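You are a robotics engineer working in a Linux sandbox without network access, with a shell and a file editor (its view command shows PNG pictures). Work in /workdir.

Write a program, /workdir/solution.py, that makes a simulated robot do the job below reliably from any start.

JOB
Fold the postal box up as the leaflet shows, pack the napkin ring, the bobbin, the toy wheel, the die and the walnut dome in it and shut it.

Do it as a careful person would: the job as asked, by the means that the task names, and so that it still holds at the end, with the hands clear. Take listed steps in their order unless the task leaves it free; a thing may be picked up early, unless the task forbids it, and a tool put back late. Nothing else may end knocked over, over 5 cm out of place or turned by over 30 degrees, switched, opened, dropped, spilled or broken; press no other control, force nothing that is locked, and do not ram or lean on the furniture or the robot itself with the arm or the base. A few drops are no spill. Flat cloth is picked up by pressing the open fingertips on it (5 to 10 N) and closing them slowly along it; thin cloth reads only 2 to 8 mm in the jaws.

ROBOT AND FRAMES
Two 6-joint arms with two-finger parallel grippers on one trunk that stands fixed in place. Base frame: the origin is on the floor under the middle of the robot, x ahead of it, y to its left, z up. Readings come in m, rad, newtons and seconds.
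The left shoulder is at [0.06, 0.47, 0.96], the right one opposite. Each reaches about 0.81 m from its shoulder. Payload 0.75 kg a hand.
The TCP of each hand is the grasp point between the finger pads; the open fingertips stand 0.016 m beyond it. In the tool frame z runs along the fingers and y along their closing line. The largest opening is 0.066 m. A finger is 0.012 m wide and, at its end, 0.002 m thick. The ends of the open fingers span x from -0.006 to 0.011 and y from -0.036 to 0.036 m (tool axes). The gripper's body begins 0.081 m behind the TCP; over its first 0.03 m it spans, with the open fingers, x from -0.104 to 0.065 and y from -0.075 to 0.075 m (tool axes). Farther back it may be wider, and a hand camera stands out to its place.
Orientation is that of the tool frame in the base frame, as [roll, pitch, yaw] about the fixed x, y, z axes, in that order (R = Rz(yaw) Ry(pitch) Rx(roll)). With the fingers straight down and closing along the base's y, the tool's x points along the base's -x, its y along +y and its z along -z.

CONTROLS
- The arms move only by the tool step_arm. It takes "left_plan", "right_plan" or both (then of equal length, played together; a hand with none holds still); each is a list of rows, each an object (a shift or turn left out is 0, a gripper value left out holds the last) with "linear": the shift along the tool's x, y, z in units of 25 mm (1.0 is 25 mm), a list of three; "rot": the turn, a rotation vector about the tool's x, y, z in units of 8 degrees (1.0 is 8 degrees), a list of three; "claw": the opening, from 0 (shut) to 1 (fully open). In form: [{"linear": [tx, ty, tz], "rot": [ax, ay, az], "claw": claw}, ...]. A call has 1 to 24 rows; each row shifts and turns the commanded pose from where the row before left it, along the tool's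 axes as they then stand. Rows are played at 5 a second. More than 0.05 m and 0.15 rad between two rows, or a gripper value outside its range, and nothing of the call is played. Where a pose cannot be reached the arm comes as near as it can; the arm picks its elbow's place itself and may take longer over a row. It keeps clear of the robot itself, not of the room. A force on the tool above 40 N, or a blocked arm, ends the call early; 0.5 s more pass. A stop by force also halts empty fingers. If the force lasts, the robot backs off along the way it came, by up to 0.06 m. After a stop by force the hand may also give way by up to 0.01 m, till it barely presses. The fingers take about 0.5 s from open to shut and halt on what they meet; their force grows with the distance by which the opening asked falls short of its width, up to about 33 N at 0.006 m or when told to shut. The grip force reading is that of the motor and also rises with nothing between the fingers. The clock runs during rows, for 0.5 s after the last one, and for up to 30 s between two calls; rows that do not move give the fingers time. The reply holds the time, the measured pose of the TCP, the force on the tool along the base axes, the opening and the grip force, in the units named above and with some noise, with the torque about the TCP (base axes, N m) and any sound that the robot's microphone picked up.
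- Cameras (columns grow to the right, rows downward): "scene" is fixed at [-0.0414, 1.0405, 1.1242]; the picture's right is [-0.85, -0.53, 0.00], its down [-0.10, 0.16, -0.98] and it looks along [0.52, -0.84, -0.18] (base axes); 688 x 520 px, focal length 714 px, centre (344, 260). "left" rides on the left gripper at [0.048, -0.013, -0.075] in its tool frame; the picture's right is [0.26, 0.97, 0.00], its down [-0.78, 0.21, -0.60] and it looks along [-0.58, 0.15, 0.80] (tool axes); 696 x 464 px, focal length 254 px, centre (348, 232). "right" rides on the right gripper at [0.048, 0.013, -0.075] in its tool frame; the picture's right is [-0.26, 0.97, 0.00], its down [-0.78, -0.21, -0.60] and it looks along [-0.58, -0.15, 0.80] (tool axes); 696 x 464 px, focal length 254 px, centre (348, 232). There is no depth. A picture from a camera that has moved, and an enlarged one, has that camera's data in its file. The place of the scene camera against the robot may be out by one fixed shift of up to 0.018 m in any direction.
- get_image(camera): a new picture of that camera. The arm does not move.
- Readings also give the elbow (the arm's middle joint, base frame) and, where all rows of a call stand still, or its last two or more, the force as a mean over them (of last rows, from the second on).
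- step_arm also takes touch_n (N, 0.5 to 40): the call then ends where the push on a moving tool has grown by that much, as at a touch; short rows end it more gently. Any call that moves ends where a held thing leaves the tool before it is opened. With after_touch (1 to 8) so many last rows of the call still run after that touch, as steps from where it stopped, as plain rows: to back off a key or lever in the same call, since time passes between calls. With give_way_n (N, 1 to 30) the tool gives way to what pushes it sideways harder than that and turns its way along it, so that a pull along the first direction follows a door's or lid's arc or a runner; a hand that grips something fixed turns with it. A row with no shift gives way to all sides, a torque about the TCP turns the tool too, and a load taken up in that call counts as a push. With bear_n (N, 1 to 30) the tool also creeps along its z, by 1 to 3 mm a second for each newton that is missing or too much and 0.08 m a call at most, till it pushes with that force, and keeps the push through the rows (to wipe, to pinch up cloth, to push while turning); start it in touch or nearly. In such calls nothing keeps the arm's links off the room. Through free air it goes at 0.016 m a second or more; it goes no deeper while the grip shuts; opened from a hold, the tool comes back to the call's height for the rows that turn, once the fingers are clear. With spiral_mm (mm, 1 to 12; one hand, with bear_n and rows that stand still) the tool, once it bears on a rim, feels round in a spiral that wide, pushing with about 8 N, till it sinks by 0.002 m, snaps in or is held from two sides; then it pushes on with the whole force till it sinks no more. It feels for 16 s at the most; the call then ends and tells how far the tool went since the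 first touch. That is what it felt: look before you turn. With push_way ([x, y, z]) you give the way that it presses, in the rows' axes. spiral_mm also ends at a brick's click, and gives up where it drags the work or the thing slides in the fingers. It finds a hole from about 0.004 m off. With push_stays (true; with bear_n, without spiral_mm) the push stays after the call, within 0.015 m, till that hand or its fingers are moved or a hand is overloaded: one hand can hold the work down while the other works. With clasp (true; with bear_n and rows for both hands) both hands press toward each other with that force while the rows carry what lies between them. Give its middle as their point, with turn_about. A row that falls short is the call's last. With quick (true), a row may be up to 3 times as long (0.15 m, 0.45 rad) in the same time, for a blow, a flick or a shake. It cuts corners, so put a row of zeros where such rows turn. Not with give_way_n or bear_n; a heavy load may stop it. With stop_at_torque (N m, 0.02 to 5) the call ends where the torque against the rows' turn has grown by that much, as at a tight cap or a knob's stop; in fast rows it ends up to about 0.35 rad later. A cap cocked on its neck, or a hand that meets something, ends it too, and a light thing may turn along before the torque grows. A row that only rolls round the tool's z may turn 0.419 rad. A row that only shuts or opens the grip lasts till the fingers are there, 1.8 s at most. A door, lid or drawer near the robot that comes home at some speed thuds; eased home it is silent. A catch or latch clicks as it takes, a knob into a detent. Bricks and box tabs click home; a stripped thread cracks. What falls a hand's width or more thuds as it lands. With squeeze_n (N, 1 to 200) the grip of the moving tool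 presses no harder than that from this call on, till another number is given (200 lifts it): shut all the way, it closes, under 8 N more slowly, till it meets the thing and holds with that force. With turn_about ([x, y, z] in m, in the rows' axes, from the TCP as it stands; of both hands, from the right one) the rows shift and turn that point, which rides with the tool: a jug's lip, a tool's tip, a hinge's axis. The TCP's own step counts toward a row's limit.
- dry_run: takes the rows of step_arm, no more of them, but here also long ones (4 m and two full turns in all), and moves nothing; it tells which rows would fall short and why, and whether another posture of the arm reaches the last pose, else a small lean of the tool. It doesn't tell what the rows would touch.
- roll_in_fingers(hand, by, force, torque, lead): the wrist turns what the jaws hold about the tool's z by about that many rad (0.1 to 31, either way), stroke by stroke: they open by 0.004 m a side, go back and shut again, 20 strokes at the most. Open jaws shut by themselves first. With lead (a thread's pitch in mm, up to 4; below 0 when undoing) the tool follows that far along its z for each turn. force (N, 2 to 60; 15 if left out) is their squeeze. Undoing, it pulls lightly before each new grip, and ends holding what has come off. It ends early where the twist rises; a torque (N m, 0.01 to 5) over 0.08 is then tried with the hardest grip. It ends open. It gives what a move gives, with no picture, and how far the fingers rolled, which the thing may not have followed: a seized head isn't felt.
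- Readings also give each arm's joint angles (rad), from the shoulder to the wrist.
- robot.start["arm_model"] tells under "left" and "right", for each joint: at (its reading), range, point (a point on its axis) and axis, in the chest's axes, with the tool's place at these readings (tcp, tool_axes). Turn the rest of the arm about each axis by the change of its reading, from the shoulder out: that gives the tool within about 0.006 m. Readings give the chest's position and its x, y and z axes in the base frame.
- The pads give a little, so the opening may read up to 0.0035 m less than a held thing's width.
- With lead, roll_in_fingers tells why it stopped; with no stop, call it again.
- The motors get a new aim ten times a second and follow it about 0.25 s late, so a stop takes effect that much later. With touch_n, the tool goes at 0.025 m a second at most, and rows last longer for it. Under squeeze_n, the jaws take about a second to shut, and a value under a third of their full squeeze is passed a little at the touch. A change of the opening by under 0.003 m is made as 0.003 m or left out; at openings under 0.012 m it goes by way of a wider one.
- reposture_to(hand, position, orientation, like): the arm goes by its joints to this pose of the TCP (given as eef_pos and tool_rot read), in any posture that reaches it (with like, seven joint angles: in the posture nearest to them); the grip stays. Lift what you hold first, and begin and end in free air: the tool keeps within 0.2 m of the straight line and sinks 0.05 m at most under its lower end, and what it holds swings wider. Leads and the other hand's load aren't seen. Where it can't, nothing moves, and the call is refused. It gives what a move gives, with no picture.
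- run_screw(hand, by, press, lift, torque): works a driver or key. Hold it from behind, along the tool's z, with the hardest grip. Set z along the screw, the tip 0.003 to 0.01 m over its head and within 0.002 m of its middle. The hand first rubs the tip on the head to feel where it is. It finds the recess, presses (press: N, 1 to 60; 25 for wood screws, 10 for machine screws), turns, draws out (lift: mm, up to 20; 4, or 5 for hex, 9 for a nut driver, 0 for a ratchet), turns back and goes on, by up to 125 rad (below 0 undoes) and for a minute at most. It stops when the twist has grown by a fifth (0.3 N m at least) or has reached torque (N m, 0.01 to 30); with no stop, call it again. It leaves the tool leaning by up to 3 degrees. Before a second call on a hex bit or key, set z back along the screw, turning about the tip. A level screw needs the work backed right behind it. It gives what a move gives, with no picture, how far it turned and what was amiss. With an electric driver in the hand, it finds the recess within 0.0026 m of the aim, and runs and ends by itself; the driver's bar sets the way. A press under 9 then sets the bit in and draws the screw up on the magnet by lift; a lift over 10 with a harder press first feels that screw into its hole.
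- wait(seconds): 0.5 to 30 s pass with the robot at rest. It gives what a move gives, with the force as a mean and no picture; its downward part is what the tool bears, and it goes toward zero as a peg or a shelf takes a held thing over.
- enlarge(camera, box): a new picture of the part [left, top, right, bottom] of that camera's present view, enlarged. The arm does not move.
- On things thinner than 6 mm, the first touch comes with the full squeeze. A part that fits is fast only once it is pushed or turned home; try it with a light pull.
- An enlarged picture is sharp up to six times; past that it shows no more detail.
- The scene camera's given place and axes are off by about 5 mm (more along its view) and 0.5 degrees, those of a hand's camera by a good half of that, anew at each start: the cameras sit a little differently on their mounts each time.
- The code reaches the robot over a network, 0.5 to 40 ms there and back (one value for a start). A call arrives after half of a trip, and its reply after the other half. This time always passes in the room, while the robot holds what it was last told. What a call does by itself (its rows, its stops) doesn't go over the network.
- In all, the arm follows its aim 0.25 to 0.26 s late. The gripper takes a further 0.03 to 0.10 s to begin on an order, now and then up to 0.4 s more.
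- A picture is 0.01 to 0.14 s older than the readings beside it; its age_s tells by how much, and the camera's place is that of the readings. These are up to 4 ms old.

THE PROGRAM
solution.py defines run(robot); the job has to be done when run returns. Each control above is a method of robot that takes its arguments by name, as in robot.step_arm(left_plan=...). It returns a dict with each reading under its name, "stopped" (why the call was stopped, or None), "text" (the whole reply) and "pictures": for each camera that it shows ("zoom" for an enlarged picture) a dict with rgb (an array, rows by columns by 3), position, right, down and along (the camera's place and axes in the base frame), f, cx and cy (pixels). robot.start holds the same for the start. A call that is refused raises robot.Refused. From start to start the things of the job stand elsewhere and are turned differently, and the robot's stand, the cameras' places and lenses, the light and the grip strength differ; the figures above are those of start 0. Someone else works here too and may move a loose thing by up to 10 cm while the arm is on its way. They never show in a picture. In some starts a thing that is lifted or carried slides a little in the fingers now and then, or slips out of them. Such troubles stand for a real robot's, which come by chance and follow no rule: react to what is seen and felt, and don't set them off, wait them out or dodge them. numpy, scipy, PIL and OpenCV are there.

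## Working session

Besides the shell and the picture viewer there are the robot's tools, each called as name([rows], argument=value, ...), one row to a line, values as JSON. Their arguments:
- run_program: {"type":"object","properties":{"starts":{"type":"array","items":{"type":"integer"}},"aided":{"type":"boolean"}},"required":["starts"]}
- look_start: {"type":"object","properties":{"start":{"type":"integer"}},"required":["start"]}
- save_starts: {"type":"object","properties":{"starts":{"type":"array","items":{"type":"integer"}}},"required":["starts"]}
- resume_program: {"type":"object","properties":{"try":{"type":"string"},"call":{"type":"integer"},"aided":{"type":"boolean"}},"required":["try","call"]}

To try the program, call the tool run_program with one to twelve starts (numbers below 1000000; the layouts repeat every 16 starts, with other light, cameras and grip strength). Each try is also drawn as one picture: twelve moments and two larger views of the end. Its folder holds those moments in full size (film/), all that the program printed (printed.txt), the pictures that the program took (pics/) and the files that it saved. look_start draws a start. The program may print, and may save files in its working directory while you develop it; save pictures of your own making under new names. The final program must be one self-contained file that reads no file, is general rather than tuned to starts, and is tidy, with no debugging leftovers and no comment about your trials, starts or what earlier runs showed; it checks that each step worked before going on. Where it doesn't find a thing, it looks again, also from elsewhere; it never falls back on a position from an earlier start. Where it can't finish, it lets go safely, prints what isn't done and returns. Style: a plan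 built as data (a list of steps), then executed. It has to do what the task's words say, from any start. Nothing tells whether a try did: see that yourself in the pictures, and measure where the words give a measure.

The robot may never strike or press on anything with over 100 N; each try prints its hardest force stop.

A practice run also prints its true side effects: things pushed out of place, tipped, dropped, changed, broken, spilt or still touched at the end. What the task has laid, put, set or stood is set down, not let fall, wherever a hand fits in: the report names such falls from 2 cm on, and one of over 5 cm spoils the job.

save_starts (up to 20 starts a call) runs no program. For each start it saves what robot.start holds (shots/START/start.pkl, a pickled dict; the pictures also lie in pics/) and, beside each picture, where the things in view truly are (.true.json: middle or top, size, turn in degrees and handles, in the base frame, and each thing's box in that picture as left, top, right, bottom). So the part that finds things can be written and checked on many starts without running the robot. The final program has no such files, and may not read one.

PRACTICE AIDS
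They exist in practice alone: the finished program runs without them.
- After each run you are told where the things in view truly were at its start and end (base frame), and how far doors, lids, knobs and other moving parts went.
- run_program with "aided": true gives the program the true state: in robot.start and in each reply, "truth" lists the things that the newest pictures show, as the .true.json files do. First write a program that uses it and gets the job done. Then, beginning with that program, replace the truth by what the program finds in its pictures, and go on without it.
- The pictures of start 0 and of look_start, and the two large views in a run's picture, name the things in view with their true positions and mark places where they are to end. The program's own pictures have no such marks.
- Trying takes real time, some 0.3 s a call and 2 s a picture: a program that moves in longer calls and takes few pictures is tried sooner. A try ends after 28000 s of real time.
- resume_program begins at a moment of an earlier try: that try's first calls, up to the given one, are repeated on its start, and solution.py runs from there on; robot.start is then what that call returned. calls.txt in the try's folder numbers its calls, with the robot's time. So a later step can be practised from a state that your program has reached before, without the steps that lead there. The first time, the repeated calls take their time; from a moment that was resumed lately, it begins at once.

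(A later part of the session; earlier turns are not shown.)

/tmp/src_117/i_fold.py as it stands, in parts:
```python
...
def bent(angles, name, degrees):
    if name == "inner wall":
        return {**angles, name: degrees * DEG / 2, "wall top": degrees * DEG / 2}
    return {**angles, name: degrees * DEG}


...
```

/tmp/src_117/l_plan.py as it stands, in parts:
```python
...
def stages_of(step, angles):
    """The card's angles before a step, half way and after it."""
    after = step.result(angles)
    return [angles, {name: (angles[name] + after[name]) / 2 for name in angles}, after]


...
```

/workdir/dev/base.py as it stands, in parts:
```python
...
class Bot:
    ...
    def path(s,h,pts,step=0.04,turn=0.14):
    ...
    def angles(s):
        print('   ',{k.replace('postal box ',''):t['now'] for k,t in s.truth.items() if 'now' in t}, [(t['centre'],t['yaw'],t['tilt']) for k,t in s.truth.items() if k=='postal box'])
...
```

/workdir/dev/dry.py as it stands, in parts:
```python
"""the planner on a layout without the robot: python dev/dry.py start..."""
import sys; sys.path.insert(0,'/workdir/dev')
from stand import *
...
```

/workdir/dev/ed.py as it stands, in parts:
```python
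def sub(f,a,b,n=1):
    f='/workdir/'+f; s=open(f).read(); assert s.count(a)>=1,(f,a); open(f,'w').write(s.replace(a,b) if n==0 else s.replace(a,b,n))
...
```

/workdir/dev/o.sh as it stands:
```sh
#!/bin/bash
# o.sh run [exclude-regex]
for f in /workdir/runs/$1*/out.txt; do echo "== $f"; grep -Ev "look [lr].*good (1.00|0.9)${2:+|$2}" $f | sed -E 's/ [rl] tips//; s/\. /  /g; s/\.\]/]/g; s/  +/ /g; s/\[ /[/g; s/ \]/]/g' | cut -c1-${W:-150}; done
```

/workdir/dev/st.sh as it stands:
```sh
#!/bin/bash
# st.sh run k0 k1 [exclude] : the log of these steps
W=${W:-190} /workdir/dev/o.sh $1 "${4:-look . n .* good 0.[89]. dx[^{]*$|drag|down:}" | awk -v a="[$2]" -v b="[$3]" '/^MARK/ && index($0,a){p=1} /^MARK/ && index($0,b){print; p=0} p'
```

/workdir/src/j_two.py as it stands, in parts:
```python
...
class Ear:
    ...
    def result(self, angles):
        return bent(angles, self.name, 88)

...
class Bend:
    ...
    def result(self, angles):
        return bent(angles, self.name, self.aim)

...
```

```bash
cd /workdir; dev/st.sh 117_start51 19 20 'items' | cut -c1-150;  dev/st.sh 117_start63 15 16 'items' | cut -c1-150; dev/st.sh 117_start59 0 1 'items' | cut -c1-150; grep -n "class Stopped" -A4 src/*.py
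```

```text
MARK 718 1313s 1171s [19] fold the lid flap to 25 degrees
 route from [0.333 0.331] 54 -> here right cost 0.00 score 1.30 {'most': 44} (-1, 0)
 726 touch: [-264.7 -0 0.5] [-330.4 -0.1 -2.3] lag [0.1 0.1 1] F [0 -1 6] w 65.7/66.0 sq 0
 729 down: [-265.7 -0.2 0.1] [-328.2 -0.2 -2.6] lag [0.9 0.2 1.5] F [-2 -1 27] w 62.6/62.6 sq 0
 STOP 730 stopped in row 1 (right hand): the force on the tool passed its limit at 40 N (the readings are from after the stop); th
Trying to fold the lid flap to 25 degrees: a move of the right arm was stopped in row 1 (right hand): the force on the tool passed its limit at 40 N (
 T 735 {lid flap: 1}
 T 737 {wall top: 79, inner wall: 100}
 route from [0.334 0.33] 54 -> here right cost 0.06 score 1.24 {'most': 44} (1, -10)
 751 touch: [-331.7 -0.1 -1.3] [-266 -0 1.6] lag [1.3 0 0.4] F [-0 1 8] w 65.7/66.0 sq 0
 754 down: [-328.4 -0.5 -1.6] [-266.5 -0.2 0.9] lag [0.7 0.2 1] F [-7 0 25] w 62.0/61.3 sq 0
 756 pry 3 58.5: [-326.2 -0.7 3.9] [-267.6 -0.5 1.1] lag [0.2 0.6 1.2] F [-10 1 28] w 58.6/49.9 sq 15
 757 pry 15 56.5: [-320.4 -0.1 14.2] [-271.9 -0.2 1.5] lag [1.2 0.1 1.8] F [-11 0 28] w 50.2/49.9 sq 9
 STOP 758 stopped in row 2 (right hand): the force on the tool passed its limit at 40 N (the readings are from after the stop); th
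Trying to fold the lid flap to 25 degrees: a move of the right arm was stopped in row 2 (right hand): the force on the tool passed its limit at 40 N (
 T 763 {lid flap: 9, box: (0.469, 0.008, 54.0, 0)}
 route from [0.336 0.33] 54 -> here right cost 0.06 score 1.24 {'most': 44} (-1, 10)
 775 touch: [-264.7 0.8 1.2] [-330.7 0.5 -1.8] lag [0.4 -0.6 0.7] F [-5 0 15] w 66.0/66.0 sq 0
 777 down: [-266.1 0.7 0.7] [-330.2 0.5 -1.9] lag [2.6 0.1 1.1] F [-15 1 29] w 64.2/61.5 sq 6
 STOP 778 stopped in row 1 (right hand): the force on the tool passed its limit at 40 N (the readings are from after the stop); th
Trying to fold the lid flap to 25 degrees: a move of the right arm was stopped in row 1 (right hand): the force on the tool passed its limit at 40 N (
 T 783 {right side: 88}
 route from [0.337 0.329] 54 -> here right cost 0.06 score 1.24 {'most': 44} (-1, -10)
 797 touch: [-264.5 0.7 1.4] [-330.1 0.5 -1.5] lag [0.1 -0.6 1] F [0 0 2] w 65.7/66.0 sq 0
 800 down: [-265.1 0.6 0.6] [-328.6 0.5 -1.8] lag [1.3 0.1 1.6] F [-4 -0 22] w 63.5/61.9 sq 2
 802 pry 1 59.6: [-266.3 0.3 0.9] [-326 0.4 2.3] lag [-0.1 0.2 1.5] F [-9 0 24] w 59.8/50.3 sq 14
 803 pry 9 58.2: [-266.1 0.3 0.8] [-323.7 0.3 9.7] lag [-0.4 0.3 1.8] F [-9 0 27] w 58.3/50.3 sq 15
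 804 pry 18 55.2: [-266.8 0.5 0.9] [-319.1 0.7 17.4] lag [0.3 -0 2.2] F [-9 -0 29] w 54.9/47.2 sq 11
 805 pry 27 50.5: [-266.7 0.5 1.3] [-312.1 0.6 24.2] lag [0.4 0.1 1.9] F [-7 -1 27] w 50.8/44.1 sq 7
 806 roll 35 85 42.3: [-268.8 0.3 1.5] [-304.6 0.5 27.6] lag [2.5 0.2 1.6] F [-10 1 26] w 44.3/42.3 sq 6
 807 roll 44 105 33.9: [-268.4 0.5 1.2] [-290.4 0.4 22.7] lag [0.4 0.2 3.9] F [-10 2 23] w 30.7/33.9 sq 0
 T 812 {lid flap: 56, box: (0.471, 0.011, 54.0, 0)}
MARK 812 1495s 1274s [20] fold the lid flap to 50 degrees
MARK 607 1136s 1048s [15] fold the right lid wing to 50 degrees
 route from [0.211 0.309] 56 -> [0.338 0.321] 54 right cost 0.06 score 1.24 {'most': 44} (1, 10)
 617 drag: [26.6 9.7 2.3] [-13.6 -29.5 2.3] lag [3.8 -3.2 0.4] F [-11 4 20] w 56.2/56.0 sq 0
 618 drag: [69.2 -5.7 2.8] [28.3 -44.2 2.8] lag [-0.5 0.7 -0] F [-8 2 5] w 56.2/56.0 sq 0
 619 drag: [105.1 -15.2 2.7] [63.6 -53.3 2.6] lag [1.7 -0.9 0.1] F [-11 3 13] w 56.3/56.0 sq 0
 T 622 {box: (0.457, 0.0, 55.0, 0)}
 route from [0.324 0.323] 55 -> here right cost 0.06 score 1.24 {'most': 44} (1, 10)
 628 touch: [-211.1 114.9 -1.6] [-211.4 51 1.4] lag [0.3 0.1 1] F [-2 -0 7] w 64.0/66.0 sq 0
 631 down: [-211.7 112.3 -1.3] [-211.4 51.4 1.3] lag [0.4 -0.4 1] F [-1 1 19] w 61.0/60.9 sq 0
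 633 pry 1 59.4: [-211.7 111.5 2.4] [-211.4 52.3 1.2] lag [0.3 -0.1 1.3] F [-1 6 25] w 59.3/50.7 sq 14
 634 pry 9 58.5: [-211.5 104.5 8.6] [-211.4 56.1 1.3] lag [0.2 0.8 2.2] F [6 5 22] w 49.0/50.7 sq 0
 T 638 {right lid wing: 1}
 route from [0.325 0.324] 55 -> here right cost 0.06 score 1.24 {'most': 44} (1, 10)
 644 touch: [-211 115.4 -1.4] [-211.1 51.7 1.5] lag [0 -0.5 0.9] F [-1 -1 8] w 63.8/66.0 sq 0
 647 down: [-210.9 113.9 -1.7] [-211 52.3 1] lag [-0.1 -1.1 1.4] F [-2 1 23] w 61.6/60.7 sq 1
 STOP 648 stopped in row 1 (right hand): the force on the tool passed its limit at 40 N (the readings are from after the stop); th
Trying to fold the right lid wing to 50 degrees: a move of the right arm was stopped in row 1 (right hand): the force on the tool passed its limit at 
 T 653 {right lid wing: 2}
 doubt 4.9 653 look r n 211 good 0.89 dx [-0.2 0.5 -0.1] err [0.8 1.3] 0.3 {'right lid wing': (3, 2)}
 route from [0.324 0.325] 55 -> here right cost 0.10 score 1.20 {'most': 44} (1, 0)
 665 touch: [-184.8 115.5 -2.3] [-185.1 49.8 0.9] lag [-1 0.5 0.7] F [-1 -0 10] w 65.8/66.0 sq 0
 668 down: [-185.2 112.5 -2.3] [-185.1 49.7 0.5] lag [0.2 -0 0.9] F [-3 0 26] w 62.9/62.7 sq 0
 670 pry 3 60.7: [-185.4 110.8 4.2] [-185.2 50.4 0.7] lag [0.4 -0.1 0.8] F [2 8 25] w 60.5/52.2 sq 20
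 671 pry 12 59.0: [-185.1 108.6 12.3] [-184.8 51 0.8] lag [0.1 -0.8 1.2] F [0 7 22] w 58.8/52.2 sq 14
 672 pry 21 56.0: [-185.9 102 18.9] [-185.7 55.1 1.1] lag [0.8 -2 2.1] F [-2 8 25] w 50.2/49.1 sq 3
 T 676 {right lid wing: 17, left lid wing: 1, box: (0.46, 0.0, 56.0, 0)}
 route from [0.325 0.327] 56 -> [0.358 0.321] 54 right cost 0.00 score 1.30 {'most': 44} (1, 0)
 684 drag: [-4.8 26.3 2.2] [-6.8 -29.6 2.5] lag [2.5 1.1 0.4] F [-13 1 17] w 55.9/56.0 sq 0
 T 687 {box: (0.477, 0.021, 54.0, 0)}
 route from [0.354 0.323] 55 -> here right cost 0.00 score 1.30 {'most': 44} (1, 0)
 693 touch: [-211.3 115.1 -2.4] [-211.3 51.2 0.6] lag [0.3 -0.8 0.8] F [-1 -1 10] w 64.0/66.0 sq 1
 696 down: [-211.7 110.8 -2] [-211.4 50.7 0.7] lag [0.3 0.3 0.6] F [0 0 20] w 60.1/59.9 sq 0
 698 pry 3 56.8: [-211.7 107.6 3.7] [-211.4 51.2 0.6] lag [0.2 0.1 0.9] F [3 6 23] w 56.5/49.3 sq 12
 699 pry 15 53.0: [-211.6 102.4 13.9] [-211.1 51.3 0.7] lag [0 -0.1 1.2] F [-2 5 26] w 52.7/46.2 sq 14
 700 pry 24 48.5: [-211.6 95.3 20.4] [-211.2 51.4 1.3] lag [0.1 0.1 1] F [-1 4 28] w 47.8/42.5 sq 6
 701 roll 36 95 36.6: [-211.9 83.8 22.7] [-212 54.6 1.7] lag [0.5 -2.7 1.3] F [-4 2 22] w 36.0/36.6 sq 0
 702 roll 44 115 27.8: [-211.6 73.2 20.2] [-211.7 54.5 1.9] lag [0.3 -2.3 1.6] F [-3 4 24] w 26.2/27.8 sq 0
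 703 roll 44 135 17.5: [-212 66.4 13.1] [-212 54.5 1.4] lag [0.7 -2.6 1.9] F [-4 3 22] w 16.7/17.5 sq 0
 T 708 {right lid wing: 69}
MARK 708 1310s 1156s [16] fold the right lid wing to 88 degrees
MARK 25 61s 63s [0] fold the right side to 24 degrees
 route from [0.089 0.359] 49 -> [0.199 0.299] 45 right cost 0.00 score 1.18 {'most': 44} (1, 0)
 28 spot napkin ring 0.85 moved [0 1.5] err [2.1 -1.3] {'wal': 17.1, 'bob': 15.2, 'toy': 15.8, 'die': 13.9, 'nap': 6.9}
 31 took napkin ring: [275.1 73.3 6.5] [272.4 33.2 6.6] lag [0.1 -0 0.6] F [-4 -0 1] w 40.2/0.0 sq 16
 37 left napkin ring: [236.7 -161.6 66.6] [203.4 -211.7 66.4] lag [1.4 -1.7 2.9] F [7 -2 -2] w 60.1/60.2 sq 0
 route from [0.089 0.359] 49 -> [0.199 0.299] 45 right cost 0.00 score 1.18 {'most': 44} (1, 0)
 T 39 {napkin ring: (0.613, -0.145, 0.754, 0)}
 39 spot walnut dome 0.91 moved [0.8 2.2] err [2.9 -1.1] {'wal': 3.0, 'bob': 9.8, 'toy': 7.1, 'die': 10.7, 'nap': 16.7}
 42 took walnut dome: [222.2 -102.5 6.7] [201.1 -134.3 6.5] lag [-0.7 0.4 -0.9] F [-2 1 2] w 38.2/0.0 sq 16
 48 left walnut dome: [231 -243.6 65.6] [198.5 -292.2 65.6] lag [0.2 0.7 3.8] F [8 -3 -2] w 58.5/58.2 sq 0
 route from [0.089 0.359] 49 -> [0.179 0.335] 45 right cost 0.00 score 1.30 {'most': 44} (1, 0)
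 T 51 {walnut dome: (0.666, -0.205, 0.754, 0)}
 51 spot toy wheel 0.94 moved [0 0.8] err [1.1 -2.5] {'wal': 8.1, 'bob': 14.2, 'toy': 1.6, 'die': 8.4, 'nap': 19.8}
 54 took toy wheel: [223.2 -40.4 3.9] [245.8 -7.1 3.8] lag [0.5 1.5 1.7] F [-3 0 2] w 40.2/0.0 sq 16
 60 left toy wheel: [138.4 -161.5 65.7] [198.4 -165.6 65.4] lag [0.7 -0.9 2.8] F [1 -0 -2] w 60.1/60.2 sq 0
 route from [0.089 0.359] 49 -> [0.179 0.335] 45 right cost 0.00 score 1.30 {'most': 44} (1, 0)
 T 64 {toy wheel: (0.555, -0.174, 0.75, 0)}
 70 drag: [42.5 8.3 0.6] [-12.5 10.4 1] lag [-1.3 2.1 0.7] F [-8 -2 16] w 55.0/56.0 sq 0
 71 drag: [82.5 17.2 1] [27.7 21 1] lag [0.6 2.2 0.5] F [-10 -3 19] w 55.0/56.0 sq 0
 T 74 {box: (0.359, -0.118, 48.0, 0)}
 route from [0.17 0.337] 47 -> here right cost 0.00 score 1.30 {'most': 44} (1, 0)
 81 touch: [-0.9 128.4 -1.6] [-0.8 62.5 1.5] lag [0.8 0.1 0.1] F [-5 -2 9] w 65.9/66.0 sq 0
 84 down: [-0.8 127.9 -1.6] [-0.7 64.4 1] lag [-0 -2.2 0.4] F [5 6 28] w 63.6/62.8 sq 2
 STOP 85 stopped in row 1 (right hand): the force on the tool passed its limit at 40 N (the readings are from after the stop); th
Trying to fold the right side to 24 degrees: a move of the right arm was stopped in row 1 (right hand): the force on the tool passed its limit at 40 N
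 T 90 {right side: 1}
 route from [0.172 0.338] 47 -> here right cost 0.06 score 1.24 {'most': 44} (1, 10)
 102 touch: [0.1 128.4 -1.1] [0.3 63.4 1.7] lag [-0.1 -0.3 0.5] F [-1 -1 14] w 65.1/66.0 sq 0
 105 down: [0.1 127.3 -1.2] [0.4 64.5 1.4] lag [-0 -1.5 0.8] F [-1 1 22] w 62.8/62.0 sq 1
 107 pry 1 58.4: [0.2 125.4 2.1] [0.2 67.3 1.4] lag [-0.1 0.2 1.2] F [1 9 23] w 58.1/50.0 sq 14
 108 pry 9 57.6: [0.1 124.1 9.7] [0 67 1.4] lag [0.1 0.3 1.4] F [7 10 28] w 57.7/50.0 sq 14
 109 pry 18 56.5: [-0.4 120.2 18.7] [-0.3 66.1 2.1] lag [0.5 1.1 1.1] F [5 9 23] w 56.6/50.0 sq 10
 110 pry 27 54.9: [-0.3 114.6 27] [-0.2 65.9 2.3] lag [0.4 1.8 0.9] F [6 6 28] w 54.6/46.9 sq 6
 111 pry 36 52.4: [-0.3 108.8 32.7] [-0.3 66.5 2.6] lag [0.5 1.2 1.1] F [-1 5 28] w 51.9/43.8 sq 3
 112 pry 44 49.5: [-0.3 102.1 37.2] [-0.3 66.4 2.9] lag [0.5 1.1 0.9] F [-1 6 28] w 49.5/40.7 sq 4
 T 117 {right side: 29}
MARK 117 277s 488s [1] fold the right side to 55 degrees
src/a_math.py:27:class Stopped(Failed):
src/a_math.py-28-    """A move was stopped by a force on the tool."""
src/a_math.py-29-
src/a_math.py-30-    weight = 0.5
src/a_math.py-31-
```

```bash
cd /workdir; cat > /tmp/e2.py <<'E'
import sys; sys.path.insert(0,'/workdir/dev')
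from ed import *
sub('src/l_plan.py','''    """The card's angles before a step, half way and after it."""
    after = step.result(angles)
    return [angles, {name: (angles[name] + after[name]) / 2 for name in angles}, after]
''','''    """The card's angles before a step, half way and after it. Any stroke may take its panel past the upright."""
    after = step.result(angles)
    upright = [bent(angles, step.name, 90)] if isinstance(step, Fold) else []
    return [angles, {name: (angles[name] + after[name]) / 2 for name in angles}, after, *upright]
''')
E
python /tmp/e2.py; cat dev/dry.py; cp dev/sol_whole.py solution.py; cat solution.py; (timeout 400 python dev/dry.py 5 > /tmp/dry5.txt 2>&1 &) ; timeout 400 python dev/dry.py 0 | cut -c1-120 | tail -35; sleep 5; cut -c1-120 /tmp/dry5.txt | tail -35
```

```text
"""the planner on a layout without the robot: python dev/dry.py start..."""
import sys; sys.path.insert(0,'/workdir/dev')
from stand import *
import lib, traceback
from plot import *
V=int(os.environ.get('V',0)) if (os:=__import__('os')) else 0
EV=[]; SNAP=[]
def sd(w,p): return (np.array(p[:2])@w.table[1][:2,:2]*[1,-1]).round(2)
def snap(w,tag): SNAP.append((tag,w.place.copy(),dict(w.angles),{k:v.copy() for k,v in {**w.items,**w.contents()}.items()}))
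def carry(w,name,to,slot=None):
    floor=TABLE+2*HALF*(slot is not None); c=transport(w,name,picks(w,name),to,floor)
    if c is None: raise Failed('no hand can bring '+name)
    at=w.items[name]; w.items[name]=np.r_[to[:2],c[4]]
    w.record(name,w.items[name])
    EV.append(('P' if slot is not None else 'p')+name[0]+f'{c[1][0].upper()}{abs(c[2])}:{c[0]:.1f}'); V and print('   carry',name,sd(w,at),'->',sd(w,to),c[1],c[2],round(c[0],2)); snap(w,'carry '+name); return c[1]
def slide(self,way,arm,end):
    w=self.world; EV.append(f'D{np.linalg.norm((end-w.place)[:2])*100:.0f}'); V and print('   drag',sd(w,w.place),'->',sd(w,end),round(end[2]/DEG),arm.hand)
    w.place[:]=end+RNG.normal(size=3)*[.005,.005,.025]; snap(w,'drag')
lib.find_items=lambda w,names,*a,**k:(EV.append('F'),V and print('   find',names,getattr(w,'stuck',None)))
lib.check_contents=lambda *a:None
lib.carry=carry; Planner.slide=slide; lib.report=lambda w,r:None; lib.note_packed=lambda *a:None
def run(n):
    global RNG; RNG=np.random.default_rng(n); EV.clear(); SNAP.clear(); t0=time.time()
    w=offline(n); P=Planner(w); plan=make_plan(); snap(w,'start'); low=[]
    try:
        for k,s in enumerate(plan):
            way=P.prepare(plan[k:]); sc=P.scores(s,w.angles,w.place[None],.5)[1][0]; low.append((round(sc,2),k))
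            V and print(k,s.what,way.hand,sd(w,w.place),round(w.place[2]/DEG),round(sc,2))
            EV.append(str(k)) if EV[-1:] and not EV[-1].isdigit() else 0
            for t in range(4*isinstance(s,Pack)):
                try: s.do(w,way,P); break
                except Failed as e:
                    if t==3: raise
                    EV.append('X'); P.distrust(s,way); way=P.prepare(plan[k:])
            w.angles=s.result(w.angles); w.place[:]+=RNG.normal(size=3)*[.002,.002,.01]
    except Failed as e: EV.append('FAILED '+s.what+': '+str(e)); snap(w,'failed')
    print(n,f'{time.time()-t0:.0f}s',' '.join(EV),'low',[(float(a),b) for a,b in sorted(low)[:3]],flush=True)
    import resource; print('  rss',resource.getrusage(0).ru_maxrss//1024)
    return w
def draw(w,name):
    tiles=[]; B=w.table[1][:2,:2]
    def px(p): s,d=(np.atleast_2d(p)[:,:2]@B*[1,-1]).T; c=w.table[0][:2]@B*[1,-1]; return np.c_[190-(s-c[0])*300,100-(d-c[1])*300].round().astype('i4')
    for tag,pl,ang,items in SNAP[:20]:
        im=np.full((230,380,3),255,'u1')
        for c,R,h,_ in [w.table]+w.fixed:
            cv2.polylines(im,[cv2.convexHull(px(c+np.array(list(product((1,-1),repeat=3)))*h@R.T))],True,(150,150,150))
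        t,Bb=box_frame(pl)
        for k,(R,at) in panel_frames(ang).items(): cv2.polylines(im,[px((PANELS[k]['poly']@R[:,:2].T+at)@Bb.T+t)],True,(40,100,160))
        for k,at in items.items(): cv2.circle(im,tuple(map(int,px(at)[0])),6,(0,0,200)); cv2.putText(im,k[0],tuple(map(int,px(at)[0]+(-4,4))),0,.35,(0,0,0))
        cv2.putText(im,tag,(3,12),0,.4,(0,0,0)); tiles.append(im)
    tiles+=[tiles[0]*0]*(-len(tiles)%4); cv2.imwrite(name,np.vstack([np.hstack(tiles[i:i+4]) for i in range(0,len(tiles),4)]))
if __name__=='__main__':
    for n in map(int,sys.argv[1:]): draw(run(n),f'/tmp/dry{n}.png')
import sys; sys.path.insert(0,'/workdir/dev')
from rig import *
def run(robot): whole(robot,maxfails=14)
0 86s D10 0 pnL12:1.2 ptL34:0.7 D18 6 D16 D1 7 D6 8 D20 11 D5 12 D4 14 D12 D1 15 D8 17 PnL34:0.7 24 PbL24:1.1 25 PtL24:0
  rss 258
5 88s pnR24:1.1 ptR12:1.2 pwR24:0.4 D18 0 pbR42:0.5 D13 8 D15 11 D14 15 PnR24:1.0 24 PbR12:1.2 25 PtR12:1.0 26 PdR34:0.8
  rss 255
```

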